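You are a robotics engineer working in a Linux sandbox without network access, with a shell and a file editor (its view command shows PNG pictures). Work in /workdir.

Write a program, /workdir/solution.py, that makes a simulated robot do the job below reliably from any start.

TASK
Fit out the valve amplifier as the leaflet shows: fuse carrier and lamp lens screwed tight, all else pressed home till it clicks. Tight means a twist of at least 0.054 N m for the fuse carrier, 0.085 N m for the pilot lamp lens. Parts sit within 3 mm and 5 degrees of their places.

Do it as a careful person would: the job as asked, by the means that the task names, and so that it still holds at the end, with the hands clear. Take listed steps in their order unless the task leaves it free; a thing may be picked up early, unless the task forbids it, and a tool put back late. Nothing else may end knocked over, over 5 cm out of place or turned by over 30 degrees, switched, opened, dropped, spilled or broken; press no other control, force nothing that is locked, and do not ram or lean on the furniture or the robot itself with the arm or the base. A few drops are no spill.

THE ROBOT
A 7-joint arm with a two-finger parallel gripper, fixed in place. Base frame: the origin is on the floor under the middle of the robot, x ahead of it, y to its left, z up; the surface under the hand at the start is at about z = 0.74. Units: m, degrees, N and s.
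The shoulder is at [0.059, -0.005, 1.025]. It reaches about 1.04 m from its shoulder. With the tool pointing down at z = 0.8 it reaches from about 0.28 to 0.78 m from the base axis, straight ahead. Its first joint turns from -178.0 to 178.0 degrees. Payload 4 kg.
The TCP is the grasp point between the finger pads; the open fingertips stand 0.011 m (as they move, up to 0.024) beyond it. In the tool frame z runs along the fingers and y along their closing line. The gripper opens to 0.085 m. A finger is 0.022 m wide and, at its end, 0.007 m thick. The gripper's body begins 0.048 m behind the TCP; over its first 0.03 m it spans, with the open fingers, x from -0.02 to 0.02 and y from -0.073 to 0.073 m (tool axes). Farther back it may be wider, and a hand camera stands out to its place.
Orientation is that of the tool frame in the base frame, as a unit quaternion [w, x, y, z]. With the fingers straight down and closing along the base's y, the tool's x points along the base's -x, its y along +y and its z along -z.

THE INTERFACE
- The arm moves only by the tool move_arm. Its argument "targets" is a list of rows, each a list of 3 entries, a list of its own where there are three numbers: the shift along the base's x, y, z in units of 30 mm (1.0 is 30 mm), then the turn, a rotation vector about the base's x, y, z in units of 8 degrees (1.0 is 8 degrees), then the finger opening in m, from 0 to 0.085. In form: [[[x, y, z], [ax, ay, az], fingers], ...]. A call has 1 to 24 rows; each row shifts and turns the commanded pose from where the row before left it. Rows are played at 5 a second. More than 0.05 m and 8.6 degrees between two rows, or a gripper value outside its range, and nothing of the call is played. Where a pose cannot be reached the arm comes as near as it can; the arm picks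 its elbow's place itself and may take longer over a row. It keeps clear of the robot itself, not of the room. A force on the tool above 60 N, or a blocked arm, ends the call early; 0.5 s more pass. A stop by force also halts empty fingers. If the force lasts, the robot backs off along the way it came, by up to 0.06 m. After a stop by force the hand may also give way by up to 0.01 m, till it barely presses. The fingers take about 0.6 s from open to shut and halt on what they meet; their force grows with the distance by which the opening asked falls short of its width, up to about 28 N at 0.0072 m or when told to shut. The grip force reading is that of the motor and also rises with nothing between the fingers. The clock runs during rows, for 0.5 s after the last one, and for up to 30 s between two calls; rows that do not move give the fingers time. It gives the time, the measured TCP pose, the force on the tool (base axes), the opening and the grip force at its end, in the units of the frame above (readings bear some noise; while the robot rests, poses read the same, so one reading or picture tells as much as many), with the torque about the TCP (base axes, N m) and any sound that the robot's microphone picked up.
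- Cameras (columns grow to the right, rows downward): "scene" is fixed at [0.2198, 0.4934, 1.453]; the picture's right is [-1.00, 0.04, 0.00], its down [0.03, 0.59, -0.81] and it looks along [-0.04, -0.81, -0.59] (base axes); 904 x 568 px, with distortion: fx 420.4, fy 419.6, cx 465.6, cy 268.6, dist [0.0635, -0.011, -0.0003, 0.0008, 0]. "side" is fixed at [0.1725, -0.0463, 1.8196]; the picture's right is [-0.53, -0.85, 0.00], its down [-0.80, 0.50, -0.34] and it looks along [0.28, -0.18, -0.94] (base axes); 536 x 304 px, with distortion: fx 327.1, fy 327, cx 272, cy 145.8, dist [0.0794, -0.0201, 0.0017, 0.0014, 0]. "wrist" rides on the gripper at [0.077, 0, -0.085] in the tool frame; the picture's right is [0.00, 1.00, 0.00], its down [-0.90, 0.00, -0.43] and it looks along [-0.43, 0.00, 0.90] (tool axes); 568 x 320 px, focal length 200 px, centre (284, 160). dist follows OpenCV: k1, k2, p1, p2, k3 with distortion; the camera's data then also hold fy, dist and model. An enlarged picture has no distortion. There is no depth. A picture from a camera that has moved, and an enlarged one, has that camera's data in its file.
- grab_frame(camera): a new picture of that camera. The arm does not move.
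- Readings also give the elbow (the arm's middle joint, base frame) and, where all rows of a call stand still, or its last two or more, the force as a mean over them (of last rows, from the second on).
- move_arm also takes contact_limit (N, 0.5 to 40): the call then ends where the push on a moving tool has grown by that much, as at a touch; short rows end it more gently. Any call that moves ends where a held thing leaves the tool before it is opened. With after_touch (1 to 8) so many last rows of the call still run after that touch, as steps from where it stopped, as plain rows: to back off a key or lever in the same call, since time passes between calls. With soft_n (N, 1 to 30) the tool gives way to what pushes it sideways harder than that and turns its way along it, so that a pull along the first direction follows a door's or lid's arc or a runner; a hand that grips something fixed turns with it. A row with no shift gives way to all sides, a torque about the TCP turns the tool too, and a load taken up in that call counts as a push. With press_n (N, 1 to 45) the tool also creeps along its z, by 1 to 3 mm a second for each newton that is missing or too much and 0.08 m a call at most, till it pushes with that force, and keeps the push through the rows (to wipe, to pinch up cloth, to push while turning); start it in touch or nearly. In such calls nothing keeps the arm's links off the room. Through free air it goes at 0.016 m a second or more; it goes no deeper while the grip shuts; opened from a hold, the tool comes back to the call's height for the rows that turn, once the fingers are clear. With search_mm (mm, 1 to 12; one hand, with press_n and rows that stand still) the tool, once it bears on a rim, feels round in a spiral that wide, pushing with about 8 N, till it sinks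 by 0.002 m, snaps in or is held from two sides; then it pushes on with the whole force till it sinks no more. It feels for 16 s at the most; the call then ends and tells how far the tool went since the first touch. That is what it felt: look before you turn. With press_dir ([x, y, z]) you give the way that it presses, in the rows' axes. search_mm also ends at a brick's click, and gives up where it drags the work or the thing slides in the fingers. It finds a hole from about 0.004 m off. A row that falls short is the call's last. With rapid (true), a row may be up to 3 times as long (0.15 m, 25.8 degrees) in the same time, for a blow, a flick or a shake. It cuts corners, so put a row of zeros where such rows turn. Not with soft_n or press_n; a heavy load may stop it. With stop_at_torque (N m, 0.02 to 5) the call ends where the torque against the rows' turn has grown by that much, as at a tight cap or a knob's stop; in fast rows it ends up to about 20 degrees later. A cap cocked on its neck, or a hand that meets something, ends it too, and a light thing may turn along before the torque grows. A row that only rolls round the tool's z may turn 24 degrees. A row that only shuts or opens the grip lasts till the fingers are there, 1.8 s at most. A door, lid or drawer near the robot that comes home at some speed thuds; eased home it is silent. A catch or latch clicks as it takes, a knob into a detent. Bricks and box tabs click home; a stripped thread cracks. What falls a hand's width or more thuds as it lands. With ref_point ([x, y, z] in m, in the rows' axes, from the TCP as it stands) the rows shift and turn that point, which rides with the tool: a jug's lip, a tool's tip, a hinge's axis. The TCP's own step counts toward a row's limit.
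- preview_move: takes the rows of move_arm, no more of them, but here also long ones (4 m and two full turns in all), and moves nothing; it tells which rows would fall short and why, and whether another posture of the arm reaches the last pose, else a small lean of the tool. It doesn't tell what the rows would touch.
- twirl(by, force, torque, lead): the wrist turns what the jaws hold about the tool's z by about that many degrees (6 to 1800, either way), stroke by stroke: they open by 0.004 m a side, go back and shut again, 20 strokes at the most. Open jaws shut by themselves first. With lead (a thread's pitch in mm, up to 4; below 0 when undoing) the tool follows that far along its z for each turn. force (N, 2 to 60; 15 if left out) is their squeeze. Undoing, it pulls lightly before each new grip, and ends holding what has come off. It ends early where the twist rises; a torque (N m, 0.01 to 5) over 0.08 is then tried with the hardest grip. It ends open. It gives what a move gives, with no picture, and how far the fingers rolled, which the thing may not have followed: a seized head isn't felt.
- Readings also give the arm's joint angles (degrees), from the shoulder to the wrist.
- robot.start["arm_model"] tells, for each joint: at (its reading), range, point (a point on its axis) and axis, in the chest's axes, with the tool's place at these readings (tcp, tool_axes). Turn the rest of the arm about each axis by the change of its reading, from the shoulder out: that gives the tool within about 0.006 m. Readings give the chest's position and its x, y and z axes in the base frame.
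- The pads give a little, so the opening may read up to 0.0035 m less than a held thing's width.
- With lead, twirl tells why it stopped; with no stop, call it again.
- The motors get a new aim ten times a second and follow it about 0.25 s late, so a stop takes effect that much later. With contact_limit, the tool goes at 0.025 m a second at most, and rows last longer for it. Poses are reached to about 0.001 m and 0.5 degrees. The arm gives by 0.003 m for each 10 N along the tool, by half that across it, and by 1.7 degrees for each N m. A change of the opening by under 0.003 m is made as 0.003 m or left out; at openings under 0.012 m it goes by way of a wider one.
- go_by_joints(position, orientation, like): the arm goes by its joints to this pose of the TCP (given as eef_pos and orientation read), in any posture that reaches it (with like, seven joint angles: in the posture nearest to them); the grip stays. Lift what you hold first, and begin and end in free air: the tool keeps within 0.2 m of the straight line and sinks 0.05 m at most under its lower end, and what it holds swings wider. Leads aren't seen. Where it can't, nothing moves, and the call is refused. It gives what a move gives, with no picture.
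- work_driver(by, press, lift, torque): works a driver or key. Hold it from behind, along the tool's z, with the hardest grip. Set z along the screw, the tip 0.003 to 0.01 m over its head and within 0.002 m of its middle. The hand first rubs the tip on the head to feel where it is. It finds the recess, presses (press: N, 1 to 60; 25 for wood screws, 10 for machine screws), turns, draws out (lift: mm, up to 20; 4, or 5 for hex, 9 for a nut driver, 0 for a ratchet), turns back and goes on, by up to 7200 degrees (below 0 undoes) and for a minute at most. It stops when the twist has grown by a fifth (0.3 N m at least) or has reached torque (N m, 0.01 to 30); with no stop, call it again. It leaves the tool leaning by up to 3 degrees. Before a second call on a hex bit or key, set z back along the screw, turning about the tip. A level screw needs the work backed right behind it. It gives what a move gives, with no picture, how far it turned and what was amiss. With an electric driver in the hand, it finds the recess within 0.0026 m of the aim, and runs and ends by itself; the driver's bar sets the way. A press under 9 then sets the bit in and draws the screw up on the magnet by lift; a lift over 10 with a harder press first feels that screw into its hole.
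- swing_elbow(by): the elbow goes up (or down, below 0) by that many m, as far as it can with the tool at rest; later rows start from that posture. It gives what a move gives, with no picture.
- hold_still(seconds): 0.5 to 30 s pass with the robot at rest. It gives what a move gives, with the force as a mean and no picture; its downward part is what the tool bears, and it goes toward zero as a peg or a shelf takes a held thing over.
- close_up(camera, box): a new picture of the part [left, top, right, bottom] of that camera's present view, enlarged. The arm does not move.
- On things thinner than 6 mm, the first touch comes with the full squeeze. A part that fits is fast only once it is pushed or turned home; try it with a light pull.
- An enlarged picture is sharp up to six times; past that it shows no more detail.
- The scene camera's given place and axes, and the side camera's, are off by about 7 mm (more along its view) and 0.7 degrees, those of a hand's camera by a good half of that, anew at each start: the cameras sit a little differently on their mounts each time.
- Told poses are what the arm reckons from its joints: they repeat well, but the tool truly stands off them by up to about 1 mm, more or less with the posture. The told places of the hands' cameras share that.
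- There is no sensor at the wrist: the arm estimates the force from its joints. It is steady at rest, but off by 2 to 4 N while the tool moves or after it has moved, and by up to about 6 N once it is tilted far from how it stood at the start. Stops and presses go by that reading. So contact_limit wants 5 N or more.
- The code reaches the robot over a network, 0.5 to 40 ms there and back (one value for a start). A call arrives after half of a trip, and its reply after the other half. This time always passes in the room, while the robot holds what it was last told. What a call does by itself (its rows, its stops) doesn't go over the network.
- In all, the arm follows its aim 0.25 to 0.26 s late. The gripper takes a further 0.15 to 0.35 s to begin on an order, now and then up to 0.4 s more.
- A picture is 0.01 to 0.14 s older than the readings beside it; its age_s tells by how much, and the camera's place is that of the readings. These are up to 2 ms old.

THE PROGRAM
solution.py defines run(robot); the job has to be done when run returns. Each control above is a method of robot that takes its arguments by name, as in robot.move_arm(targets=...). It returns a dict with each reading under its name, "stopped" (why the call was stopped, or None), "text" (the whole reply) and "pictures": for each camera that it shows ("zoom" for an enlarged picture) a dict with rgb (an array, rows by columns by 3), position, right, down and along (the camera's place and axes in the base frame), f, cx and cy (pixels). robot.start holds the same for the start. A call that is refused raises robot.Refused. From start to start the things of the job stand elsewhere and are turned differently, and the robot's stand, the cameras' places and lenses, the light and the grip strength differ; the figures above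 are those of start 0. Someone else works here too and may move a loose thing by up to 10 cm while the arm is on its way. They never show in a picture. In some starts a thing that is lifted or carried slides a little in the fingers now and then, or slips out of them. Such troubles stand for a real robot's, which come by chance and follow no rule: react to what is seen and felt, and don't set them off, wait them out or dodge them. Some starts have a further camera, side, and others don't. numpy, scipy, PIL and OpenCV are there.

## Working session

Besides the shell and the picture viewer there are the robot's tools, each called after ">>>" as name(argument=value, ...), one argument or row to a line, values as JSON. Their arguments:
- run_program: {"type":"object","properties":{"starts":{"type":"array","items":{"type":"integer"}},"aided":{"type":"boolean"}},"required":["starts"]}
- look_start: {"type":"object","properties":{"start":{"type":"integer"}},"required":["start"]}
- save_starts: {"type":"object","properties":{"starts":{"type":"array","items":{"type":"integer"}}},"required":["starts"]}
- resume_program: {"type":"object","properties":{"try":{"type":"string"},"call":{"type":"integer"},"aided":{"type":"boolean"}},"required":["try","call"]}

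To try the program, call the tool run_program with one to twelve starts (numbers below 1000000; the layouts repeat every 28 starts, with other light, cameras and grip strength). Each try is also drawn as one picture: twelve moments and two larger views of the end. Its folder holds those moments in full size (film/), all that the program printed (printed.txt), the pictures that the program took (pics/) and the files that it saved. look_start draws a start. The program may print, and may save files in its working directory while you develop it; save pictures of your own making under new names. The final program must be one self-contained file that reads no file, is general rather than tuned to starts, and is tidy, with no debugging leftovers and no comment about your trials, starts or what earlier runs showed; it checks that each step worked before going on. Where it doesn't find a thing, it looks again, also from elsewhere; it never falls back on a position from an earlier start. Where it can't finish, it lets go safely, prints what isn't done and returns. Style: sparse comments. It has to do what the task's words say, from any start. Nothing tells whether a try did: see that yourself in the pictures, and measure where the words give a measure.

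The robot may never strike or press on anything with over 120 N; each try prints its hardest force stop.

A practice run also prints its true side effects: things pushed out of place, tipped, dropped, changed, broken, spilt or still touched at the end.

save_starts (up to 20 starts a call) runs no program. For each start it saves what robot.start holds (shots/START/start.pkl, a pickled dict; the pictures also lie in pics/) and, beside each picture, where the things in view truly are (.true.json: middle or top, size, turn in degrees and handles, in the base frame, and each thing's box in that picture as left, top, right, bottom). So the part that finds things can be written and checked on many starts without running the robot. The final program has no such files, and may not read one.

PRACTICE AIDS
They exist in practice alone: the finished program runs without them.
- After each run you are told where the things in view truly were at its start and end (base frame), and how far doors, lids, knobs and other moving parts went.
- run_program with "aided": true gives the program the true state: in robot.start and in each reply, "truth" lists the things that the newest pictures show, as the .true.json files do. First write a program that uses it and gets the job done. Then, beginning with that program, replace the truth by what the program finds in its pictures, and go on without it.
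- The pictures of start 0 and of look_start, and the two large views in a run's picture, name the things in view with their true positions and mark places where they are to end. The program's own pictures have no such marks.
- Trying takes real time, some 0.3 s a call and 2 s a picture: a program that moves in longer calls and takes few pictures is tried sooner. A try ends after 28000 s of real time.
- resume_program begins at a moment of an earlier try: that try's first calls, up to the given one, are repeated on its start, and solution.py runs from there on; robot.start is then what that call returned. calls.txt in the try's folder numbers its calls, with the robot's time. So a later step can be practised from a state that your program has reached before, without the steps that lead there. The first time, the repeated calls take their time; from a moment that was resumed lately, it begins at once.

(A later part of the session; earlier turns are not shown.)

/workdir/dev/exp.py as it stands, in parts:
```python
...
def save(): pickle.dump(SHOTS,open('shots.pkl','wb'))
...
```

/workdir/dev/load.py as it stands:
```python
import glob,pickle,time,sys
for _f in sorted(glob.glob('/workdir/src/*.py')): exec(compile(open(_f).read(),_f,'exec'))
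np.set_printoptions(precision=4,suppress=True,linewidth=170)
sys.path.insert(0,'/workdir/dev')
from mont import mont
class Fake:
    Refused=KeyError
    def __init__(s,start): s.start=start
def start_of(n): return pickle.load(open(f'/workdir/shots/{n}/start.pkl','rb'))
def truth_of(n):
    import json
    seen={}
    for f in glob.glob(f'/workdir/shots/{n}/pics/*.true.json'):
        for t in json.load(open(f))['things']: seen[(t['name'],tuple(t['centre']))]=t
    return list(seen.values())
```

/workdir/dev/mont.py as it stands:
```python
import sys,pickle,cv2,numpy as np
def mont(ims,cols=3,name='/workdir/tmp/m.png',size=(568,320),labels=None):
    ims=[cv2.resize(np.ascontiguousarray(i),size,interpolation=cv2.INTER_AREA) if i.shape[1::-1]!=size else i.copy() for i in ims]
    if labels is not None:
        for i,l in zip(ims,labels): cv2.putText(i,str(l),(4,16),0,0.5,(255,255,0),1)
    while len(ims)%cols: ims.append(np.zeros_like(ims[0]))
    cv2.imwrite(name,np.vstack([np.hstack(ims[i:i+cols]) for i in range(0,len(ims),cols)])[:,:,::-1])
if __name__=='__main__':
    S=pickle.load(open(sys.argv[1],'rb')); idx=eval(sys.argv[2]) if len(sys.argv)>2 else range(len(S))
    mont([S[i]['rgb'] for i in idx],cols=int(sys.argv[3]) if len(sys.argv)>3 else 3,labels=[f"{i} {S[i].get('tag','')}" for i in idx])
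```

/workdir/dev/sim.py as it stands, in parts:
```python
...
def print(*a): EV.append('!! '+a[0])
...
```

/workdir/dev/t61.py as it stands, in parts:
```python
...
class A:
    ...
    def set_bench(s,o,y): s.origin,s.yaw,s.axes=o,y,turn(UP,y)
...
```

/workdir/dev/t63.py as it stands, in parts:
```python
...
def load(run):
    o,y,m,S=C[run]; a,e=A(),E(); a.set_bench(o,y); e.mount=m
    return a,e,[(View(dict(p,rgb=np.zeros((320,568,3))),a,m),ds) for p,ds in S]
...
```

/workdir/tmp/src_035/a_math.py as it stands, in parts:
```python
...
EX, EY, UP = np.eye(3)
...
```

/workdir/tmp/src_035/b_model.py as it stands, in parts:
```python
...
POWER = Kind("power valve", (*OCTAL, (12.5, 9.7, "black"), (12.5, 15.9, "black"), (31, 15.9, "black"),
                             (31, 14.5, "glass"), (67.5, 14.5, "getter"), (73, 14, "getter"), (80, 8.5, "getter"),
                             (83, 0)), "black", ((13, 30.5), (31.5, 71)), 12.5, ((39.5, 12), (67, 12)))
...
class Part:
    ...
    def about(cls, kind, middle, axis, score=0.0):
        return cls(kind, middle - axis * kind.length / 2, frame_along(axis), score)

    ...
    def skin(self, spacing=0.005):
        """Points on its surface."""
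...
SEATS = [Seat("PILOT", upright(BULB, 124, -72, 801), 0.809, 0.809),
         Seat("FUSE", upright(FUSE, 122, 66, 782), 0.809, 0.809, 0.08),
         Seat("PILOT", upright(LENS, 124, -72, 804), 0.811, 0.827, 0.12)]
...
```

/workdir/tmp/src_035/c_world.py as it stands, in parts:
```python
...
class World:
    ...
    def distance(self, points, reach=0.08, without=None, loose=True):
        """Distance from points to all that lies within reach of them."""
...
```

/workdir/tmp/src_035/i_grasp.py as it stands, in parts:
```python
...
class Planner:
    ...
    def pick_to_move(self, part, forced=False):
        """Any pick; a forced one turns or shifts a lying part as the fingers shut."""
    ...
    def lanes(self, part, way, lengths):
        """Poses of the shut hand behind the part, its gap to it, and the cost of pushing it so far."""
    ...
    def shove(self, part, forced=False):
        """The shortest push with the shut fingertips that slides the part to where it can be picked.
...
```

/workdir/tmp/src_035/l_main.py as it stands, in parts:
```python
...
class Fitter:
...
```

```bash
cd /workdir && cat src/k_hands.py
```

```text
# ---------------------------------------------------------------- handling a part

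TOUCH, PROBE, MOST_PUSH = 6, 10, 36  # N
STIFFNESS = 1.5 / MM


def squared(load):
    """A part in the tool frame, as the shutting fingers centre it."""
    held = np.argmin([distance_to([piece], np.zeros(3)) for piece in load.pieces()])
    across = load.pieces()[held].axis
    endwise = abs(across[1]) > 0.7
    load = load.moved(np.zeros(3), np.cross(across, unit(across * (EY if endwise else 1 - EY))))
    if load.kind is HANDLE:
        return load.moved(-load.pieces()[held].middle[1] * EY)
    y = EX if endwise else EY
    return replace(load, frame=np.c_[np.cross(y, load.axis), y, load.axis]).moved(-load.middle[1] * EY)


class Hands:
    """Takes parts up, puts them down, presses and screws them."""

    def __init__(self, scout, planner):
        self.scout, self.planner = scout, planner
        self.arm, self.world, self.mover = planner.arm, planner.world, planner.mover
        self.idle_force = np.zeros(3)
        self.source = None

    @property
    def held(self):
        return self.arm.load.carried(self.arm.p, self.arm.r)

    @property
    def grasp(self):
        load = self.arm.load
        return Grasp(-load.foot @ load.frame, load.frame.T, round(self.arm.width, 4))

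    def grip(self, part, pick):
        arm, name = self.arm, part.kind.name
        arm.fingers(pick.opening)
        self.planner.failed.append(pick)
        if not self.mover.travel(pick.start, pick.r, rest=2):
            raise Trouble(f"no way to the {name}")
        self.scout.confirm(part)
        arm.line(pick.p, pick.r, step=0.008, contact_limit=8, rest=0)
        if np.linalg.norm(arm.p - pick.p) > 0.003:
            arm.line(pick.start)
            raise Trouble(f"something is in the way of the {name}")
        arm.fingers(0)
        if abs(arm.width - pick.grasp.width) > 0.0035:
            arm.fingers(pick.opening)
            arm.line(pick.start)
            raise Lost(f"the fingers missed the {name}")
        self.planner.failed.pop()
        self.world.loose.remove(part)
        self.source, arm.load = pick, squared(pick.settled.seen_from(arm.p, arm.r))

    def take(self, part, pick):
        self.grip(part, pick)
        self.arm.line(self.arm.aim[0] + way_up(pick.settled), step=0.008)

    def shove(self, part, shove):
        """Slides a part along the ground; gives it as it should lie then."""
        arm, name = self.arm, part.kind.name
        arm.fingers(0)
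        self.planner.failed.append(shove)
        if not self.mover.travel(shove.p + 0.03 * UP, shove.r, rest=2):
            raise Trouble(f"no way to the {name}")
        arm.line(shove.p, shove.r, step=0.006, contact_limit=TOUCH, rest=0)
        if np.linalg.norm(arm.p - shove.p) < 0.003:
            arm.line(shove.p + (shove.slack + shove.length) * shove.way, shove.r, step=0.004, contact_limit=8)
        slid = max((arm.p - shove.p) @ shove.way - shove.slack, 0)
        arm.line(shove.p + slid * shove.way + (arm.p[2] - shove.p[2]) * UP, shove.r)
        moved = self.world.loose[self.world.loose.index(part)] = part.moved(slid * shove.way)
        if slid < shove.length / 2:
            raise Trouble(f"the {name} does not slide")
        self.planner.failed.pop()
        return moved

    def hover(self, grasp, target, lift, without=None):
        """Brings the hand to over the target; gives the tool's pose at the target."""
        arm = self.arm
        for _, p, r in self.planner.places(grasp, target, lift, without)[:8]:
            leaves = not grasp.width or self.planner.way_out(p, r, grasp.width + 2 * SIDE_GAP, target, 0) is not None
            if leaves and self.mover.travel(p + lift, r, rest=2):
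                self.idle_force, arm.snapped = arm.force, False
                return p, r
        raise Trouble(f"no way to the seat of the {target.kind.name}")

    def ease(self):
        """Takes the push off."""
        self.arm.line(self.arm.p + 0.5 * MM * UP, self.arm.r)

    def let_go(self):
        """Opens and draws back; gives the part as it was left."""
        arm, part = self.arm, self.held
        self.ease()
        arm.load = None
        for spare, least in ((0.014, LEAST_GAP), (0.009, LEAST_GAP), (2 * SIDE_GAP, LEAST_GAP), (2 * SIDE_GAP, -MM)):
            opening = min(arm.width + spare, FULL_OPEN)
            away = self.planner.way_out(arm.p, arm.r, opening, part, least)
            if away is not None:
                break
        self.world.loose.append(part)
        arm.fingers(opening)
        arm.play([STILL] * 2)
        arm.line(arm.p - 0.04 * arm.r[:, 2] if away is None else away, step=0.012)
        return part

    def lower(self, p, r):
        """Lets the load down at this pose of the tool, if there is a way to it."""
        if not self.mover.travel(p + 0.018 * UP, r):
            return None
        self.arm.line(p - 0.008 * UP, r, step=0.004, contact_limit=TOUCH)
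        return self.let_fall()

    def let_fall(self):
        """Lets go of a part that touches the ground; a slanting one then comes to lie."""
        part = self.let_go()
        slope = np.arcsin(part.axis[2].clip(-1, 1))
        if 0.15 < abs(slope) < 1.1:
            skin = part.skin()
            pivot = skin[skin[:, 2].argmin()]
            r = turn(np.cross(UP, part.axis), np.degrees(slope))
            part = part.carried(pivot - r @ pivot, r)
            part = self.world.loose[-1] = part.moved((max(pivot[2], TABLE) - part.skin()[:, 2].min()) * UP)
        return part

    def put_down(self):
        """Lays the load somewhere new in the open; failing that, where it came from or right below the hand."""
        arm, source = self.arm, self.source
        elsewhere = [(p, r) for p, r in self.planner.lay_downs(self.grasp)
                     if np.linalg.norm(p - source.p) > 0.015 or np.linalg.norm(r - source.r) > 0.4]
        for p, r in [*elsewhere[:12], (source.p, source.r)]:
            part = self.lower(p, r)
            if part:
                return part
        arm.line(arm.p + (TABLE - 0.005 - self.held.skin()[:, 2].min()) * UP, step=0.004, contact_limit=TOUCH)
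        return self.let_fall()

    def push(self, p, most):
        """Pushes down step by step till it clicks, the force is that much or the tool is well past the point.

        The arm yields sideways as it pushes; each step takes that back, so that it stays over the point.
        """
        arm = self.arm
        for _ in range(45):
            force = arm.force - self.idle_force
            if arm.snapped or arm.p[2] < p[2] - 0.003 or force[2] > most:
                break
            drift = (arm.p - p - force / STIFFNESS) * [1, 1, 0] * (force[2] > 2)
            arm.play([(-0.5 * drift.clip(-0.003, 0.003) - 2 * MM * UP, np.zeros(3)), STILL])

    def feel_round(self):
        """Feels round on a rim for the hole; tells whether the load seems to have found it."""
        arm, before = self.arm, self.arm.p[2]
        self.ease()
        ended = arm.play([STILL] * 4, press_n=PROBE, press_dir=(-UP).tolist(), search_mm=6)
        if not ended:  # only a stop brings the commanded pose back to the measured one
            arm.play([(-0.005 * UP, np.zeros(3))] * 6, contact_limit=TOUCH)
        return "bears again" in (ended or "") or arm.p[2] < before - 2.6 * MM

    def insert(self, seat):
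        """Sets the load into its seat and, unless it is to be screwed, presses it home."""
        arm = self.arm
        p, r = self.hover(self.grasp, seat.home, way_down(seat))
        mouth = p[2] + 0.6 * (seat.rim - seat.home.foot[2]) + 1.3 * MM
        arm.line(p - MM * UP, r, step=0.005, contact_limit=TOUCH, rest=0)
        touched, planned = arm.p[2], p
        self.push(p, PROBE)
        entered = arm.p[2] < max(touched - MM, mouth)
        for searched in (False, True):
            if entered and not seat.torque:
                self.push(p, MOST_PUSH)
            if arm.snapped:
                return arm.learn(planned)
            if arm.p[2] < (mouth if seat.torque else p[2] + 0.003):
                return
            if not searched:
                entered = self.feel_round()
                if seat.home.kind.length < 0.05:
                    p = np.r_[arm.p[:2], p[2]]
        self.ease()
        arm.line(np.r_[arm.p[:2], max(p[2], arm.p[2] - 0.005)] + way_down(seat), step=0.008)
        raise Trouble("it does not find its way in")

    def press_on(self, part, seat):
        """Presses a part that stands in its seat home with the shut fingertips."""
        arm, kind = self.arm, seat.home.kind
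        arm.line(arm.p + 0.02 * UP)
        arm.fingers(0)
        top = BAR_HEIGHT + BAR.radius if kind is HANDLE else kind.length
        tip = Grasp(top * UP - tip_reach(0) * hand_axes(0, 4)[:, 2], hand_axes(0, 4), 0)
        p, r = self.hover(tip, seat.home, (part.foot[2] - seat.home.foot[2] + 0.02) * UP, part)
        arm.line(p, r, step=0.005, contact_limit=TOUCH, rest=0)
        self.push(p, MOST_PUSH)
        home = arm.snapped or abs(arm.p[2] - p[2]) < 1.2 * MM
        self.ease()
        arm.line(p + 0.03 * UP, r)
        if not home:
            raise Trouble("it does not click home")

    def regrip(self, part):
        """Takes a part that stands in its seat from straight above."""
        upright = [grasp for grasp in grasps_of(part.kind) if grasp.tilt < 6]
        pick = self.planner.pick(part, upright, lambda grasps: np.zeros(len(grasps)))
        if pick is None:
            raise Trouble("no room to turn it")
        self.grip(part, pick)
        self.idle_force = self.arm.force

    def screw(self, seat):
        """Turns the load home till the wrist feels the torque."""
        arm, rolled = self.arm, 0
        self.push(arm.p - 2 * MM * UP, 4)
        for _ in range(3):
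            reply = arm.call("twirl", by=900, force=25, torque=seat.torque, lead=1.0)
            arm.opening = arm.width
            rolled += abs(reply["fingers rolled"])
            if "rose to the torque" in reply["text"]:
                break
        else:
            raise Trouble("it does not get tight")
        if rolled < 500 and self.held.foot[2] > seat.home.foot[2] + 1.5 * MM:
            arm.call("twirl", by=-rolled - 120, force=25, lead=-1.0)
            arm.fingers(0)
            raise Trouble("it sticks on its thread")
```

```bash
cd /workdir && cat src/j_scout.py; cat src/d_move.py
```

```text
# ---------------------------------------------------------------- keeping track of the parts

LEAST_LIKENESS = {FUSE: 0.3, HANDLE: 0}  # a knob looks like the fuse carrier's cap; a handle mirrors what is round it


def grounded(part):
    """Raises a part that seems to be sunk in the table or the board."""
    lowest = min(part.skin(), key=lambda point: point[2])
    on_board = lowest[2] > BOARD - 0.005 and (np.abs(lowest[:2]) < box(BLOCKS["board"])[1][:2]).all()
    return part.moved(max((BOARD if on_board else TABLE) - lowest[2], 0) * UP)


class Scout:
    """Finds the loose parts and measures how they lie."""

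    def __init__(self, eyes):
        self.eyes, self.arm, self.world = eyes, eyes.arm, eyes.mover.world
        self.cast, self.doubted, self.swing = None, None, 0
        self.lettering = None

    def change_sides(self):
        """Later looks are from other sides than the last ones."""
        self.swing = {0: 25, 25: -25, -25: 0}[self.swing]

    def follow_chassis(self):
        """Notices, by its lettering, how far the chassis has been nudged since the first such look."""
        eyes, step = self.eyes, 0.00025
        if not eyes.mover.travel(*eyes.pose_for(LABELS.mean(0), 0.25, 90, 30, above=12), rest=2):
            return
        view = eyes.wrist(LABELS.mean(0), 0.15)
        self.lettering = self.lettering or [fine_marks(view, label, (0.016, 0.005), step) for label in LABELS]
        found = [peak(cv2.matchTemplate(fine_marks(view, label, (0.031, 0.020), step), pattern, cv2.TM_CCOEFF_NORMED))
                 for label, pattern in zip(LABELS, self.lettering)]
        shifts = np.array([np.r_[spot * step, 0] for spot, _ in found])
        if min(score for _, score in found) > 0.7 and abs(shifts[1, 0] - shifts[0, 0]) < MM:
            r = turn(UP, bearing(np.diff(LABELS + shifts, axis=0)[0]))
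            self.world.place_chassis((LABELS + shifts - LABELS @ r.T).mean(0), r)

    def survey(self, seats):
        """Looks the whole bench over for the parts of these seats."""
        world = self.world
        placed = [part for part in world.loose if any(stands_in(part, seat) for seat in seats)]
        wanted = [seat.home.kind for seat in seats if not any(stands_in(part, seat) for part in placed)]
        world.unseen = UNSEEN
        views = []
        for x, y, sides in SURVEY:
            for azimuth, tilt in sides:
                toward = slant(azimuth + self.swing, tilt)
                with contextlib.suppress(Unreachable):
                    views.append(self.eyes.go_and_see(np.array([x, y, 0.76]), toward, 0.33, 0.33))
        if len(views) < 8:
            raise Trouble("the bench cannot be looked over")
        self.cast = colour_cast(views[::4], world)
        views = [sort_pixels(view, world, self.cast) for view in views]
        found, world.heaps = find_parts(views, world, wanted, world.fitted + placed)
        world.loose, world.unseen = placed + found, []

    def look(self, part, toward=None):
        span = max(0.07, 1.25 * np.hypot(part.kind.length, 2 * part.kind.radius))
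        if toward is None:
            view = self.eyes.wrist(part.middle, span)
        else:
            view = self.eyes.go_and_see(part.middle, toward, 0.2, span, part)
        return sort_pixels(view, self.world, self.cast)

    def others(self, part):
        return [other for other in self.world.loose + self.world.fitted if other is not part]

    def guesses(self, part, views, rounds=2):
        """The poses near this one, one each way round, that agree best with the colours seen."""
        if part.kind is HANDLE:
            others = self.others(part)
            return [settle_handle(part, [blanked(view, others) for view in views], self.world, others)]
        score = resting_score(part.kind, views, self.world)
        for _ in range(rounds):
            shifts = np.array([0, 4, -4, 0, 4, -4 if part.kind is not FUSE else FUSE.peg / MM])
            middles = part.middle + shifts[:, None] * MM * part.axis
            poses = climb(score, middles, np.repeat([part.axis, -part.axis], 3, 0), 0.003, 8, 8)
            parts = [Part.about(part.kind, *pose) for pose in zip(*poses)]
            parts = [max(same, key=lambda option: option.score) for same in (parts[:3], parts[3:])]
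            part = max(parts, key=lambda option: option.score)
        return parts

    def refine(self, part, expected, views, others):
        """Sets a part on the edges seen, and square on the bench if it nearly stands."""
        chance, holes = np.random.default_rng(0), holes_for(part.kind)
        astray = all(np.linalg.norm(part.foot - hole) > MM for hole, _ in holes)
        if part.kind is HANDLE and part.axis[2] > 0.8 and astray:
            part = find_legs(part, views, self.world, others)
        starts = [part, expected] + [Part(part.kind, hole + rise * UP, part.frame if part.kind is HANDLE else np.eye(3))
                                     for hole, play in holes for rise in np.arange(0, play + MM, 0.003)]
        best = max((snap_to_edges(start, views, others=others) for start in starts
                    if np.linalg.norm(start.middle - part.middle) < 0.007 and start.axis @ part.axis > 0.9),
                   key=lambda option: option.score)
        for shift, spin in chance.normal(size=(16, 2, 3)):
            trial = snap_to_edges(best.moved(1.2 * MM * shift, 0.07 * spin), views, reach=3, others=others)
            best = max(best, trial, key=lambda option: option.score)
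        plumb = UP * np.sign(best.axis[2])
        if angle_between(best.axis, plumb) > np.degrees(0.0032 / best.kind.length):
            return best
        best = best.moved(np.zeros(3), np.cross(best.axis, plumb))
        return snap_to_edges(best, views, spins=[UP] * (best.kind is HANDLE), reach=1, others=others)

    def measure(self, part, views):
        """The part as the views show it, whichever end is up; None if it is not there."""
        guesses = self.guesses(part, views)
        for elsewhere in find_parts(views, self.world, [part.kind], self.others(part))[0]:
            if elsewhere.score > max(0.3, *(guess.score + 0.08 for guess in guesses)):
                guesses = self.guesses(elsewhere, views)
        best, test = max(guess.score for guess in guesses), END_TESTS.get(part.kind)
        if best < LEAST_LIKENESS.get(part.kind, 0.5 * LEAST_SCORE):
            return None
        options = []
        for guess in guesses:
            if test or guess.score > best - 0.2:
                sharp = self.refine(guess, part, views, self.others(part))
                options.append((guess.score + 2 * sharp.score + (test(sharp, views) if test else 0), sharp))
        return grounded(max(options, key=lambda option: option[0])[1])

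    def examine(self, part, again=True):
        """Measures a loose part from close by."""
        side = self.swing + (bearing(part.axis) if abs(part.axis[2]) < 0.9 else 0)
        sides = (side, 45), (side + (90 if abs(side) > 90 else -90), 40), (side + 180, 45)
        seen = self.measure(part, [self.look(part, slant(*side)) for side in sides])
        if seen is None or seen.score < 0.09:
            raise Lost(f"a {part.kind.name} is not where it was")
        self.world.loose[self.world.loose.index(part)] = seen
        if again and (np.linalg.norm(seen.middle - part.middle) > 0.018 or abs(seen.axis @ part.axis) < 0.7):
            return self.examine(seen, again=False)
        return seen

    def confirm(self, part):
        """Makes sure, from where the hand is, that the part still lies as it was measured."""
        if self.doubted is not None and np.linalg.norm(self.doubted.middle - part.middle) < 0.002:
            return
        view = self.look(part)
        colours = max(guess.score for guess in self.guesses(part, [view], rounds=1))
        edges = snap_to_edges(part, [view], (EX, EY), [], reach=1.5, others=self.others(part)).score
        if colours < -0.2 or edges < max(0.45 * part.score, 0.08):
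            self.doubted = part
            raise Trouble(f"a {part.kind.name} seems to have been moved")

# ---------------------------------------------------------------- getting about

BERTH, LEAST_GAP = 0.022, 1.2 * MM
ALOFT = 0.95  # height of the TCP over all that stands on the bench


def body_balls(opening, load=None):
    hand = hand_balls(round(float(np.clip(opening, 0, FULL_OPEN)), 3))
    if load is None:
        return hand
    skin = load.skin(0.008)
    return np.vstack([hand, np.c_[skin, np.zeros(len(skin))]])


class Mover:
    """Takes the hand and its load from pose to pose, clear of the world."""

    def __init__(self, arm, world):
        self.arm, self.world = arm, world

    @property
    def balls(self):
        return body_balls(self.arm.width, self.arm.load)

    def gaps(self, p, r, q, balls, without=None):
        forearm = np.linspace(p - WRIST_TO_TCP * r[..., 2], self.arm.kin.elbow(q), 6, axis=-2)
        return np.minimum(self.world.clearance(p, r, balls, without=without),
                          self.world.distance(forearm).min(-1) - 0.05)

    def ways_up(self, p, r):
        inward = unit((self.arm.kin.shoulder - p) * [1, 1, 0])
        return unit([UP, UP + 0.35 * inward, UP - r[:, 2], UP + 0.8 * inward, UP - 0.5 * inward])

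    def stations(self, p, r, q, balls, without=None):
        """Places in the open that a straight move from this pose reaches, as (cost, place, joint angles)."""
        lifts = np.arange(0, 0.211, 0.0075)
        rs = np.broadcast_to(r, (len(lifts), 3, 3))
        best = {}
        for extra, way in enumerate(self.ways_up(p, r)):
            line = p + lifts[:, None] * way
            qs, room = self.arm.kin.inverse(line, rs, q[4])
            gaps = self.gaps(line, rs, qs, balls, without)
            narrowest = np.minimum.accumulate(gaps)
            jumps = np.r_[0, np.maximum.accumulate(np.abs(np.diff(qs, axis=0)).max(1))]
            free = ((gaps >= BERTH) & (narrowest >= min(gaps[0] - 0.3 * MM, LEAST_GAP)) & (jumps < 20)
                    & (np.minimum.accumulate(room) >= min(room[0] - 1, 0)))
            costs = lifts + 0.004 * extra + 20 * (min(gaps[0], BERTH) - np.minimum(narrowest, BERTH))
            for i in (0, 4, 8, 13, 20, 28):
                if free[i] and costs[i] < best.get(i, [np.inf])[0]:
                    best[i] = costs[i], line[i], q + qs[i] - qs[0]
            if len(best) == 6:
                break
        return list(best.values())

    def sweep(self, corners):
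        qs = np.vstack([np.linspace(a, b, int(np.abs(b - a).max() / 2.5) + 3) for a, b in itertools.pairwise(corners)])
        return (*self.arm.kin.forward(qs), qs)

    def detours(self, start, goal):
        """Joint angles to pass on the way: none at first, then ever higher ones."""
        kin = self.arm.kin
        turned, between = kin.forward((start[2] + goal[2]) / 2)[1], (start[1] + goal[1]) / 2
        arches = [kin.inverse(between + arch * UP, turned, (start[2][4] + goal[2][4]) / 2) for arch in (0.08, 0.2)]
        aloft = np.array([0, 15, 0, 80, 0, 80, 0]) + (start[2] + goal[2]) / 2 * [1, 0, 0, 0, 0, 0, 1]
        return [[], *([q] if room > 0 else None for q, room in arches), [aloft]]

    def route(self, p, r, drops):
        arm, balls = self.arm, self.balls
        rises = (self.stations(arm.p, arm.r, arm.q, balls)
                 or self.stations(arm.p, arm.r, arm.kin.inverse(arm.p, arm.r)[0], balls))
        pairs = sorted(itertools.product(rises, drops), key=lambda pair: pair[0][0] + pair[1][0])
        for ways in zip(*(self.detours(*pair) for pair in pairs)):
            for ((_, p0, q0), (_, p1, q1)), way in zip(pairs, ways):
                if way is None:
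                    continue
                ps, rs, qs = self.sweep([q0, *way, q1])
                if all(self.gaps(ps[::n], rs[::n], qs[::n], balls).min() >= BERTH - 0.003 for n in (4, 1)):
                    ps += np.linspace(p0 - ps[0], p1 - ps[-1], len(ps))
                    return [([(p0, arm.r)], 0.03), ([*zip(ps[1:-1], rs[1:-1]), (p1, r)], 0.045), ([(p, r)], 0.03)]
        return None

    def back_off(self):
        """Rises, feeling its way, by the roomiest line, even if that takes a joint near to its end."""
        arm = self.arm

        def merit(way):
            line = arm.p + np.linspace(0, 0.1, 15)[:, None] * way
            rs = np.broadcast_to(arm.r, (len(line), 3, 3))
            gaps, room = self.world.clearance(line, rs, self.balls), arm.kin.inverse(line, rs, arm.q[4])[1]
            return min(gaps.min() - min(gaps[0], LEAST_GAP), 0) / MM + min(room.min(), 0) / 10

        arm.line(arm.p + 0.1 * max(self.ways_up(arm.p, arm.r), key=merit), contact_limit=10)

    def travel(self, p, r, rest=1):
        """Goes to the pose; False if there is no free way."""
        arm = self.arm
        drops = self.stations(p, r, arm.kin.inverse(p, r)[0], self.balls)
        for _ in range(4 if drops else 0):
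            if abs(arm.q[2]) > 20:
                arm.call("swing_elbow", by=0.15)
            arm.sync()
            legs = self.route(p, r, drops)
            if legs is None and arm.p[2] < ALOFT:
                self.back_off()
                continue
            if legs is None:
                return False
            ended = arm.follow(legs, rest=rest)
            if ended and ended != "out of reach":
                raise Trouble("the arm was held up: " + ended)
            arm.sync()
            if np.linalg.norm(arm.p - p) < 0.003 and np.linalg.norm(rotvec(arm.r @ r.T)) < 2:
                return True
        return False
```

```bash
cd /workdir && ls runs/037_start3040/pics | wc -l; ls runs/037_start3040/pics | sed -n 1,3p; python3 - <<'E'
import re
L=open('/workdir/runs/037_start3040/calls.txt').read().split('\n')
print(L[0][:200])
for l in L[640:720]:
    print(l[:90]) if 'close_up' in l else None
E
cat dev/t63.py | head -40; cat dev/t62.py | head -30
```

```text
964
000_scene.json
000_scene.png
000_side.json
1 8.9 s go_by_joints
641 1280.9 s close_up
644 1286.7 s close_up
648 1294.2 s close_up
650 1298.7 s close_up
653 1306.7 s close_up
676 1336.8 s close_up
678 1341.2 s close_up
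680 1345.4 s close_up
683 1349.3 s close_up
686 1361.3 s close_up
692 1371.5 s close_up
695 1375.5 s close_up
698 1380.7 s close_up
701 1387.7 s close_up
704 1392.3 s close_up
706 1396.3 s close_up
708 1400.8 s close_up
710 1404.6 s close_up
712 1408.2 s close_up
714 1412.3 s close_up
717 1416.7 s close_up
720 1422.6 s close_up
import sys; __name__='x'; exec(open('/workdir/dev/t61.py').read())
C={**pickle.load(open('/workdir/tmp/cal62_0.pkl','rb')),**pickle.load(open('/workdir/tmp/cal62_1.pkl','rb'))}
def load(run):
    o,y,m,S=C[run]; a,e=A(),E(); a.set_bench(o,y); e.mount=m
    return a,e,[(View(dict(p,rgb=np.zeros((320,568,3))),a,m),ds) for p,ds in S]
if 'v' in sys.argv:
  for run in ('035_start2020','029_start123','029_start121'):
    a,e,S=load('/workdir/runs/'+run); print(run,(e.mount*1e3).round(1),(a.origin*1e3).round(1))
    for i in range(0,len(S),2):
        D=np.array([d for w,ds in S[i:i+2] for d,px in ds]); R=np.array([(w.on_level(px,DECK)-d)[:2]/MM for w,ds in S[i:i+2] for d,px in ds])
        c=np.polyfit(D[:,0],R,1); print('  slope per mille',c[0].round(1),'rest',(R-D[:,:1]*c[0]-c[1]).std(0).round(2))
import sys; ARG=sys.argv[1:]; __name__='x'; exec(open('/workdir/dev/t61.py').read())
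R=sorted(glob.glob('/workdir/runs/02[89]_*')+glob.glob('/workdir/runs/030_*')+glob.glob('/workdir/runs/035_*'))
out={}
for run in R[int(ARG[0])::2]:
    try: a,e,S,err,guess=replay(groups(run)[0])
    except Exception as x: print(run,repr(x)[:50]); continue
    res=[np.array([(w.on_level(px,DECK)-d)[:2]/MM for (w,ds) in S[i:i+2] for d,px in ds]).reshape(-1,2) for i in range(0,len(S),2)]
    out[run]=(a.origin,a.yaw,e.mount,[({k:v for k,v in w.picture.items() if k!='rgb'},ds) for w,ds in S])
    print(run[14:],sum(len(d) for _,d in S),round(err*1e3,2),' '.join(f"{r.mean(0)[0]:.1f},{r.mean(0)[1]:.1f}" for r in res if len(r)),'| in',round(np.sqrt(np.mean(np.vstack([r-r.mean(0) for r in res if len(r)])**2)),2),flush=True)
pickle.dump(out,open(f'/workdir/tmp/cal62_{ARG[0]}.pkl','wb'))
```

```bash
cd /workdir && cat > dev/t70.py <<'E'
import sys; ARG=sys.argv[1:]; exec(open('/workdir/dev/load.py').read())
def setup(n,origin,yaw,fitted):
    F=Fitter(Fake(start_of(n))); F.arm.set_bench(np.r_[origin,0],yaw); F.world.unseen=[]
    F.world.fitted=[s.home for s in SEATS[:fitted]]; F.open_seats=list(SEATS[fitted:])
    return F
if 'a' in ARG:
  F=setup(0,(0.5115,-0.4193),-135,16); W=F.world; P=F.planner
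  print(F.arm.kin.shoulder)
  for sgn in (1,-1):
    v=Part.about(POWER,np.array([-0.2183,0.1726,0.756]),sgn*EX); W.loose=[v]
    print('rub',W.distance(v.skin(),without=v).min())
    for name,fn in (('pick',lambda:P.pick_to_move(v)),('shove',lambda:P.shove(v)),('forced',lambda:P.pick_to_move(v,True)),('fshove',lambda:P.shove(v,True))):
        t=time.time(); r=fn(); print(name,r,round(time.time()-t,1))
    for way in (EX,-EX,EY,-EY):
        p,r,slack,costs=P.lanes(v,way,np.arange(0,0.161,0.01)); print(way,len(p),np.isfinite(costs).sum(1))
E
python3 dev/t70.py a; ls runs/037_start3040/pics | grep -c png; ls runs/037_start3040/pics | grep png | sed -n '180,186p'
```

```text
[ 0.0228 -0.6156  1.0249]
rub -0.0070208088
pick None 0.6
shove None 0.2
forced None 1.1
fshove None 0.4
[1. 0. 0.] 568 [20  0  0  0  0  0  0  0  0  0  0  0  0  0  0  0  0]
[-1. -0. -0.] 498 [0 0 0 0 0 0 0 0 0 0 0 0 0 0 0 0 0]
[0. 1. 0.] 534 [0 0 0 0 0 0 0 0 0 0 0 0 0 0 0 0 0]
[-0. -1. -0.] 534 [0 0 0 0 0 0 0 0 0 0 0 0 0 0 0 0 0]
rub -0.0070208088
pick None 0.4
shove None 0.2
forced None 0.9
fshove None 0.4
[1. 0. 0.] 498 [17  0  0  0  0  0  0  0  0  0  0  0  0  0  0  0  0]
[-1. -0. -0.] 568 [0 0 0 0 0 0 0 0 0 0 0 0 0 0 0 0 0]
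[0. 1. 0.] 534 [0 0 0 0 0 0 0 0 0 0 0 0 0 0 0 0 0]
[-0. -1. -0.] 534 [0 0 0 0 0 0 0 0 0 0 0 0 0 0 0 0 0]
482
1331_zoom.png
1334_zoom.png
1336_zoom.png
1339_zoom.png
1342_zoom.png
1344_zoom.png
1346_zoom.png
```

```bash
cd /workdir && cat > dev/t71.py <<'E'
import json,glob,numpy as np
from PIL import Image
out=[]
T=np.array([0.788,-0.387,0.756])
for f in sorted(glob.glob('runs/037_start3040/pics/*_zoom.json'),key=lambda f:int(f.split('/')[-1].split('_')[0])):
    n=int(f.split('/')[-1].split('_')[0])
    if n<650: continue
    j=json.load(open(f))
    if not out: print(list(j))
    p=np.array(j['position']); d=T-p; z=d@j['along']
    u=j['cx']+j['f']*(d@j['right'])/z; v=j['cy']+j['f']*(d@j['down'])/z
    im=Image.open(f[:-4]+'png')
    if z>0 and 0.2<u/im.width<0.8 and 0.2<v/im.height<0.8: out.append((n,z,im))
    elif not out: out.append((n,9,im))
print([(n,round(z,2)) for n,z,_ in out][:40])
sel=[o for o in out if o[1]<0.3][:8]
W=Image.new('RGB',(1600,800))
for i,(n,z,im) in enumerate(sel): W.paste(im.resize((400,400)),(i%4*400,i//4*400))
W.save('tmp/a.png')
E
python3 dev/t71.py
```

```text
['position', 'right', 'down', 'along', 'f', 'cx', 'cy', 'age_s']
[(652, 9), (730, np.float64(0.23)), (732, np.float64(0.2)), (738, np.float64(0.18)), (790, np.float64(0.31)), (801, np.float64(0.23)), (803, np.float64(0.21)), (805, np.float64(0.19)), (813, np.float64(0.19)), (817, np.float64(0.18)), (819, np.float64(0.18)), (823, np.float64(0.26)), (826, np.float64(0.2)), (830, np.float64(0.19)), (873, np.float64(0.31)), (924, np.float64(0.36)), (933, np.float64(0.32)), (944, np.float64(0.21)), (947, np.float64(0.19)), (950, np.float64(0.2)), (993, np.float64(0.31)), (995, np.float64(0.36)), (1041, np.float64(0.31)), (1097, np.float64(0.36)), (1154, np.float64(0.31)), (1156, np.float64(0.35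)), (1203, np.float64(0.31)), (1255, np.float64(0.36)), (1264, np.float64(0.31)), (1275, np.float64(0.21)), (1278, np.float64(0.2)), (1282, np.float64(0.21)), (1324, np.float64(0.31)), (1326, np.float64(0.36)), (1372, np.float64(0.31)), (1425, np.float64(0.31)), (1436, np.float64(0.19)), (1439, np.float64(0.19)), (1442, np.float64(0.19)), (1487, np.float64(0.31))]
```

View /workdir/tmp/a.png

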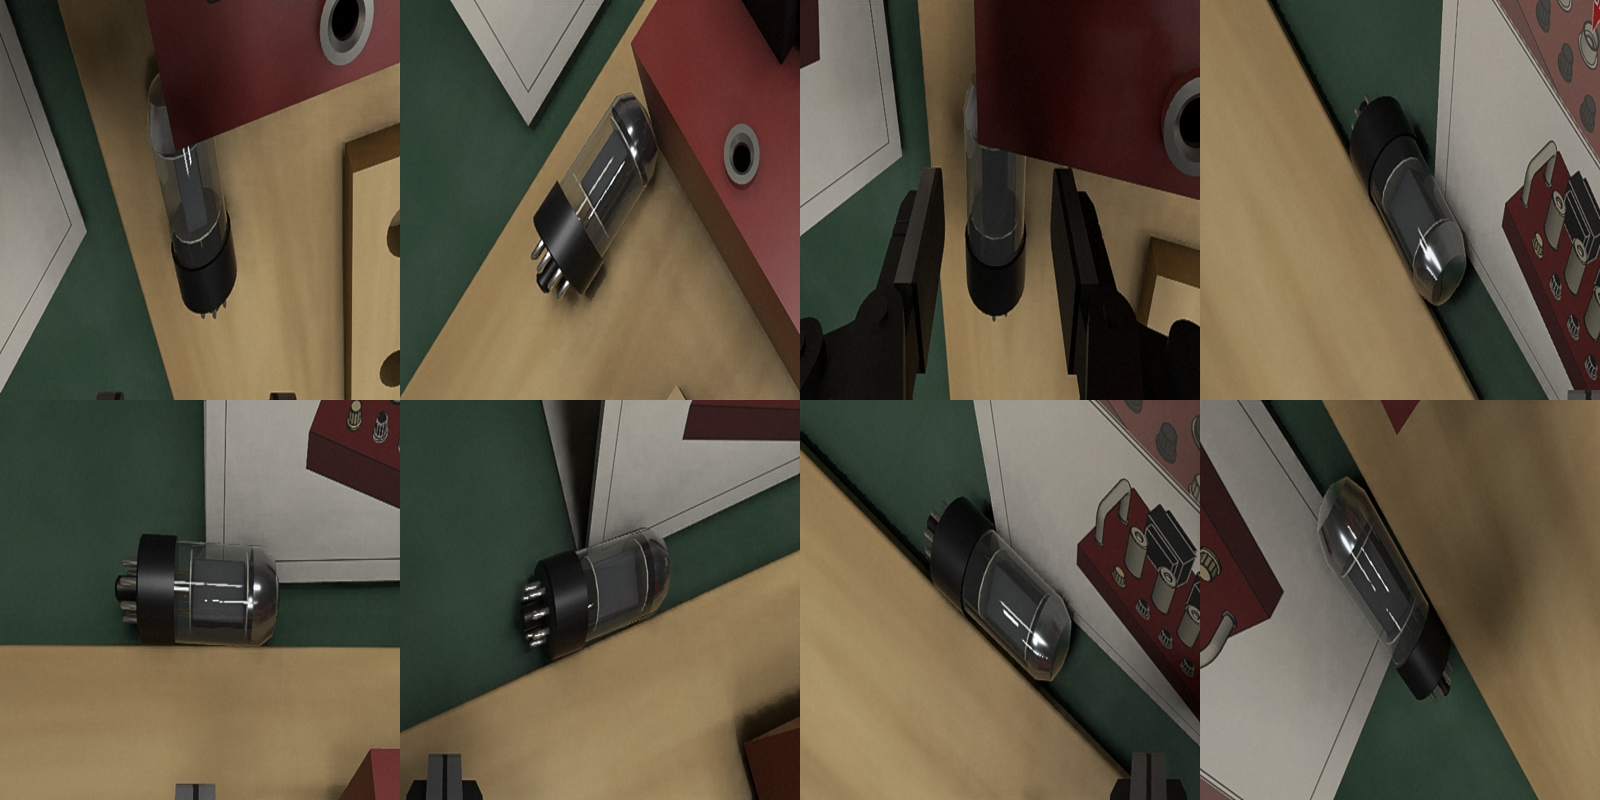

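```bash
cd /workdir && cat src/d_eyes.py; sed -n 1,200p dev/t61.py; cat src/f_colour.py
```

```text
# ---------------------------------------------------------------- cameras


class View:
    """A picture with its camera's place and axes in the bench frame."""

    def __init__(self, picture, arm, mount=None):
        self.picture, self.rgb = picture, picture["rgb"]
        self.focal = np.array([picture["f"], picture.get("fy", picture["f"])])
        self.centre = np.array([picture["cx"], picture["cy"]]) - 0.5
        self.dist = picture.get("dist")
        self.place(arm.origin, arm.axes, np.zeros(6) if mount is None else mount)

    def place(self, origin, bench_axes, mount):
        u, _, v = np.linalg.svd(np.array([self.picture[k] for k in ("right", "down", "along")]).T)
        told = u @ v
        self.at = (self.picture["position"] + told @ mount[:3] - origin) @ bench_axes
        self.axes = bench_axes.T @ told @ Rotation.from_rotvec(mount[3:]).as_matrix()
        return self

    def soft(self):
        return cv2.GaussianBlur(np.sqrt(self.rgb.astype(np.float32) + 2), (0, 0), 0.9)

    def project(self, points):
        local = (points - self.at) @ self.axes
        xy = local[..., :2] / np.maximum(local[..., 2:], 1e-3)
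        if self.dist is not None:
            k1, k2, p1, p2, k3 = self.dist
            x, y = xy[..., 0], xy[..., 1]
            rr = np.minimum(x * x + y * y, 3.0)
            gain = 1 + rr * (k1 + rr * (k2 + rr * k3))
            xy = np.stack([x * gain + 2 * p1 * x * y + p2 * (rr + 2 * x * x),
                           y * gain + p1 * (rr + 2 * y * y) + 2 * p2 * x * y], -1)
        return xy * self.focal + self.centre

    def rays(self, pixels):
        xy = (np.asarray(pixels, float) - self.centre) / self.focal
        if self.dist is not None:
            xy = cv2.undistortPoints(xy.reshape(-1, 1, 2), np.eye(3), np.asarray(self.dist)).reshape(xy.shape)
        return np.concatenate([xy, np.ones(xy.shape[:-1] + (1,))], -1) @ self.axes.T

    def on_level(self, pixels, z):
        rays = self.rays(pixels)
        return self.at + rays * (z - self.at[2]) / np.minimum(rays[..., 2:], -1e-3)

    def inside(self, pixels, border=0):
        h, w = self.rgb.shape[:2]
        u, v = pixels[..., 0], pixels[..., 1]
        return (u >= border) & (u <= w - 1 - border) & (v >= border) & (v <= h - 1 - border)

    def flatten(self, image, middle, half, step):
        """The picture as a map of the level plane through middle; rows run along y."""
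        xs, ys = (np.arange(-round(h / step), round(h / step) + 1) * step for h in half)
        grid = np.stack([*np.meshgrid(xs, ys), np.zeros((len(ys), len(xs)))], -1) + middle
        uv = self.project(grid).astype(np.float32)
        return cv2.remap(image, uv[..., 0], uv[..., 1], cv2.INTER_LINEAR), self.inside(uv)


class Eyes:
    """Takes pictures, and knows how the hand camera truly sits."""

    def __init__(self, mover):
        self.mover, self.arm = mover, mover.arm
        arm = self.arm
        self.mount = np.zeros(6)
        self.wide = arm.robot.start["pictures"]["wrist"]
        self.size = np.array(self.wide["rgb"].shape[1::-1])
        self.told = View(self.wide, arm, self.mount)
        self.told = (self.told.at - arm.p) @ arm.r, arm.r.T @ self.told.axes

    @property
    def in_tool(self):
        at, axes = self.told
        return at + axes @ self.mount[:3], axes @ Rotation.from_rotvec(self.mount[3:]).as_matrix()

    def pose_for(self, point, distance, azimuth, lean, above=0.0, aside=0.0):
        """A tool pose that shows the point so many degrees above and beside the picture's middle."""
        at, axes = self.in_tool
        r = hand_axes(azimuth, lean)
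        sight = unit(np.stack([np.tan(np.radians(aside)), -np.tan(np.radians(above)), np.ones_like(above)], -1))
        offset = at + np.asarray(distance)[..., None] * sight @ axes.T
        return point - (r @ offset[..., None])[..., 0], r

    def go_and_see(self, point, toward, distance, span, part=None):
        """A picture of the point from as near to the direction toward as the arm can come."""
        arm, mover = self.arm, self.mover
        wide = span > 0.8 * distance
        grid = np.meshgrid([1, 1.25, 1.6], np.arange(-30, 211, 15), np.arange(-30, 71, 10),
                           [16] if wide else [8, 22], [0] if wide else [-25, 0, 25])
        far, azimuth, lean, above, aside = (g.ravel().astype(float) for g in grid)
        p, r = self.pose_for(point, far * distance, azimuth, lean, above, aside)
        q, room = arm.kin.inverse(p, r)
        sight = unit(p + r @ self.in_tool[0] - point)
        cost = (angle_between(sight, toward) + 25 * (far - 1) + 0.1 * np.abs(aside)
                + 0.06 * np.abs(q - arm.q).max(-1) + 0.04 * np.abs(q[:, 4:] * [1, 0, 1]).max(-1))
        order = np.argsort(cost + 1e3 * (room <= 0))[:min(400, (room > 0).sum())]
        if part is not None:
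            path = point + sight[order, None] * np.arange(part.kind.radius + 0.004, 0.12, 0.006)[:, None]
            cost[order] += 40 * (mover.world.distance(path, reach=0.01, without=part).min(1) < 0.005)
            order = order[np.argsort(cost[order])]
        for i in order[mover.gaps(p[order], r[order], q[order], mover.balls) > BERTH + 5 * MM][:8]:
            if mover.travel(p[i], r[i], rest=2):
                return self.wrist(point, span)
        raise Unreachable("no place to look from")

    def wrist(self, point=None, span=None):
        """A picture from the hand; with a point, enlarged so that it shows a ball of that span there."""
        arm = self.arm
        if point is None:
            picture = arm.ask("grab_frame", camera="wrist")["pictures"]["wrist"]
        else:
            at, axes = self.in_tool
            local = ((point - arm.p) @ arm.r - at) @ axes
            focal = self.wide["f"]
            stretch = np.linalg.norm(local) / local[2]
            zoom = np.clip(self.size[1] * local[2] / (focal * span * stretch), 1.01, 6)
            half = self.size / 2 / zoom
            middle = np.clip(local[:2] / local[2] * focal + self.size / 2, half, self.size - half)
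            box = np.r_[middle - half, middle + half]
            picture = arm.ask("close_up", camera="wrist", box=box.tolist())["pictures"]["zoom"]
        view = View(picture, arm, self.mount)
        view.hand = arm.p + arm.offset, arm.r, arm.width
        return view

    def fixed(self, camera):
        return View(self.arm.ask("grab_frame", camera=camera)["pictures"][camera], self.arm)


"""replay of the calibration from a try's pictures"""
exec(open('/workdir/dev/exp.py').read())
import json,os
from PIL import Image
def pic(f):
    d={k:np.array(v) if isinstance(v,list) else v for k,v in json.load(open(f[:-3]+'json')).items()}; d['rgb']=np.array(Image.open(f).convert('RGB')); return d
class A:
    origin=np.zeros(3); yaw=0.; axes=np.eye(3)
    def set_bench(s,o,y): s.origin,s.yaw,s.axes=o,y,turn(UP,y)
class E: mount=np.zeros(6)
def groups(run):
    F=sorted(glob.glob(run+'/pics/*.png'),key=lambda f:int(os.path.basename(f).split('_')[0])); G=[]
    for i,f in enumerate(F[3:],3):
        if f.endswith('wrist.png') and i+1<len(F) and F[i+1].endswith('scene.png'): G.append([f]+[z for z in F[i+2:i+16] if z.endswith('zoom.png')])
    return G
SC=[]
def replay(g,v=False):
    a,e=A(),E(); guess=rough_bench([View(pic(g[0]),a)],np.array([0.059,0,1.025])); a.set_bench(*guess); S=[]; err=9
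    for f in g[1:]:
        w=View(pic(f),a,e.mount); S.append((w,find_dials(w,0.02)))
        if len(S)%2==0 and sum(len(d) for _,d in S)>=3: err=fit_mount(a,e,S)
    return a,e,S,err,guess
if __name__=='__main__':
  for run in sys.argv[1:]:
    for g in groups(run)[:2]:
        a,e,S,err,guess=replay(g); print(run[-12:],[len(d) for _,d in S],sum(len(d) for _,d in S),round(err*1e3,2),((a.origin-guess[0])*1e3).round(1),round(a.yaw-guess[1],1),(e.mount*1e3).round(1),flush=True)
# ---------------------------------------------------------------- telling parts from what is behind them

MAT, WOOD, RED = 1, 2, 3
SURFACES = {"table": MAT, "board": WOOD, "rack": WOOD, "handle block": WOOD, "bulb block": WOOD, "chassis": RED}
PLAIN_LIGHT = {MAT: (4.15, 4.40, 4.165), WOOD: (5.09, 4.92, 4.56)}  # log of red, green and blue


def step_up(x, middle, width):
    return np.clip((x - middle) / width + 0.5, 0, 1)


def backdrop(view, world):
    """Which fixed surface each pixel would show, how far off it is, and whether it is level."""
    h, w = view.rgb.shape[:2]
    rays = view.rays(np.stack(np.meshgrid(np.arange(0.5, w, 2), np.arange(0.5, h, 2)), -1)).astype(np.float32)
    depth = np.full(rays.shape[:2], 3, np.float32)
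    surface, level = np.zeros((2, *depth.shape), np.uint8)
    for name, (middle, half, axes) in world.boxes.items():
        eye, slope = (view.at - middle) @ axes, 1 / (rays @ axes.astype(np.float32) + 1e-9)
        a, b = slope * (-half - eye).astype(np.float32), slope * (half - eye).astype(np.float32)
        entries, exits = cv2.split(np.minimum(a, b)), cv2.split(np.maximum(a, b))
        near, far = functools.reduce(np.maximum, entries), functools.reduce(np.minimum, exits)
        hit = (near < far) & (near > 0) & (near < depth)
        depth[hit], surface[hit], level[hit] = near[hit], SURFACES.get(name, 0), (near == entries[2])[hit]
    return [cv2.resize(image, (w, h), interpolation=cv2.INTER_NEAREST) for image in (surface, depth, level)]


def hand_mask(view):
    p, r, width = view.hand
    balls = body_balls(width)
    points = p + balls[:, :3] @ r.T
    depth = (points - view.at) @ view.axes[:, 2]
    mask = np.zeros(view.rgb.shape[:2], np.uint8)
    for pixel, radius, z in zip(view.project(points), balls[:, 3], depth):
        if z > 0.035 and radius < 0.012:
            cv2.circle(mask, np.round(pixel).astype(int), int((radius + 0.002) * 1.15 * view.focal[0] / z), 1, -1)
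    return mask > 0


def log_colour(view):
    return np.log(cv2.GaussianBlur(view.rgb.astype(np.float32), (0, 0), 0.9) + 3)


def colour_cast(views, world):
    offsets = []
    for view in views:
        surface, colour = backdrop(view, world)[0], log_colour(view)
        offsets += [np.median(colour[surface == kind], 0) - plain for kind, plain in PLAIN_LIGHT.items()
                    if (surface == kind).mean() > 0.08]
    return np.median(offsets, 0).astype(np.float32)


def local_mean(image, weight, radius):
    small = [cv2.resize(x, None, fx=0.125, fy=0.125, interpolation=cv2.INTER_AREA) for x in (image * weight, weight)]
    total, count = (cv2.GaussianBlur(x, (0, 0), radius / 8) for x in small)
    return cv2.resize(total / (count + 1e-3), image.shape[::-1])


def sort_pixels(view, world, cast):
    """Maps of how much each pixel looks like a loose thing and like each finish."""
    view.cast = cast
    r, g, b = cv2.split(log_colour(view) - cast)
    warm, blue = r - g, b - g
    surface, view.depth, level = backdrop(view, world)
    scale = view.focal[0] / np.median(view.depth[surface > 0] if surface.any() else view.depth)
    slack = np.ones((2 * int(0.003 * scale) + 1,) * 2, np.uint8)
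    looks = {MAT: step_up(-warm, 0.13, 0.09) * step_up(-blue, 0.10, 0.10) * step_up(g, 2.9, 0.6),
             WOOD: step_up(-blue - 0.1 * np.maximum(4.6 - g, 0), 0.26, 0.1) * step_up(warm, 0.08, 0.08)
             * step_up(-warm, -0.38, 0.1) * step_up(blue, -0.97, 0.2) * step_up(g, 3.2, 0.5),
             RED: step_up(warm, 0.28, 0.15) * step_up(blue + np.maximum(3.9 - g, 0), -0.45, 0.15)}
    too_dark = np.zeros_like(g)
    for kind, darkest_shadow in ((RED, 0.8), (MAT, 0.62), (WOOD, 0.62)):
        top = cv2.erode(((surface == kind) & level).astype(np.uint8), slack).astype(np.float32)
        too_dark += top * step_up(local_mean(g, top * looks[kind], 0.015 * scale) - g, darkest_shadow, 0.3)
    sheen = top * step_up(g, 4.8, 0.2)
    for channel, tolerance in ((blue, 0.07), (g, 0.10)):
        sheen = sheen * step_up(-np.abs(channel - local_mean(channel, top, 0.015 * scale)), -tolerance, 0.04)
    bare = np.max([looks[kind] * cv2.dilate((surface == kind).astype(np.uint8), slack) for kind in looks], 0)
    loose = 1 - np.maximum(bare * (1 - too_dark), cv2.erode(sheen, np.ones((3, 3))))
    grey = step_up(-np.hypot(warm - 0.02, blue + 0.08), -0.32, 0.15)
    dark = np.max([step_up(-g, -4.5, 0.5) * grey, step_up(-np.maximum(r, b), -3.5, 0.4), too_dark * bare], 0)
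    pale = step_up(g, 4.45, 0.6) * grey
    orange = np.maximum(step_up(warm, 0.3, 0.12) * step_up(-blue, 0.4, 0.2), step_up(-blue, 0.9, 0.3)) * (1 - dark)
    _, patches, stats, _ = cv2.connectedComponentsWithStats((orange * loose > 0.3).astype(np.uint8))
    orange[(stats[:, cv2.CC_STAT_AREA] > (0.05 * scale) ** 2)[patches]] = 0
    view.hidden = hand_mask(view)
    known = (cv2.erode((surface > 0).astype(np.uint8), slack) > 0) & ~view.hidden
    view.room = (view.depth + np.float32(0.003)) * known
    view.maps = np.dstack([loose, dark * loose, pale * loose, orange * loose]).astype(np.float32)
    return view


def blanked(view, parts):
    """The sorted view without the pixels that show these parts."""
    view, mask = copy.copy(view), np.zeros(view.room.shape, np.uint8)
    for middle, axis, half, radius in (drum for part in parts for drum in part.drums()):
        ends = middle + np.outer((-half, half), axis)
        depth = ((ends - view.at) @ view.axes[:, 2]).min()
        if depth > 0.05:
            cv2.line(mask, *np.round(view.project(ends)).astype(int), 1, int(2 * radius * view.focal[0] / depth) + 3)
    view.room, view.hidden = view.room * (mask == 0), view.hidden | (mask > 0)
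    return view
```

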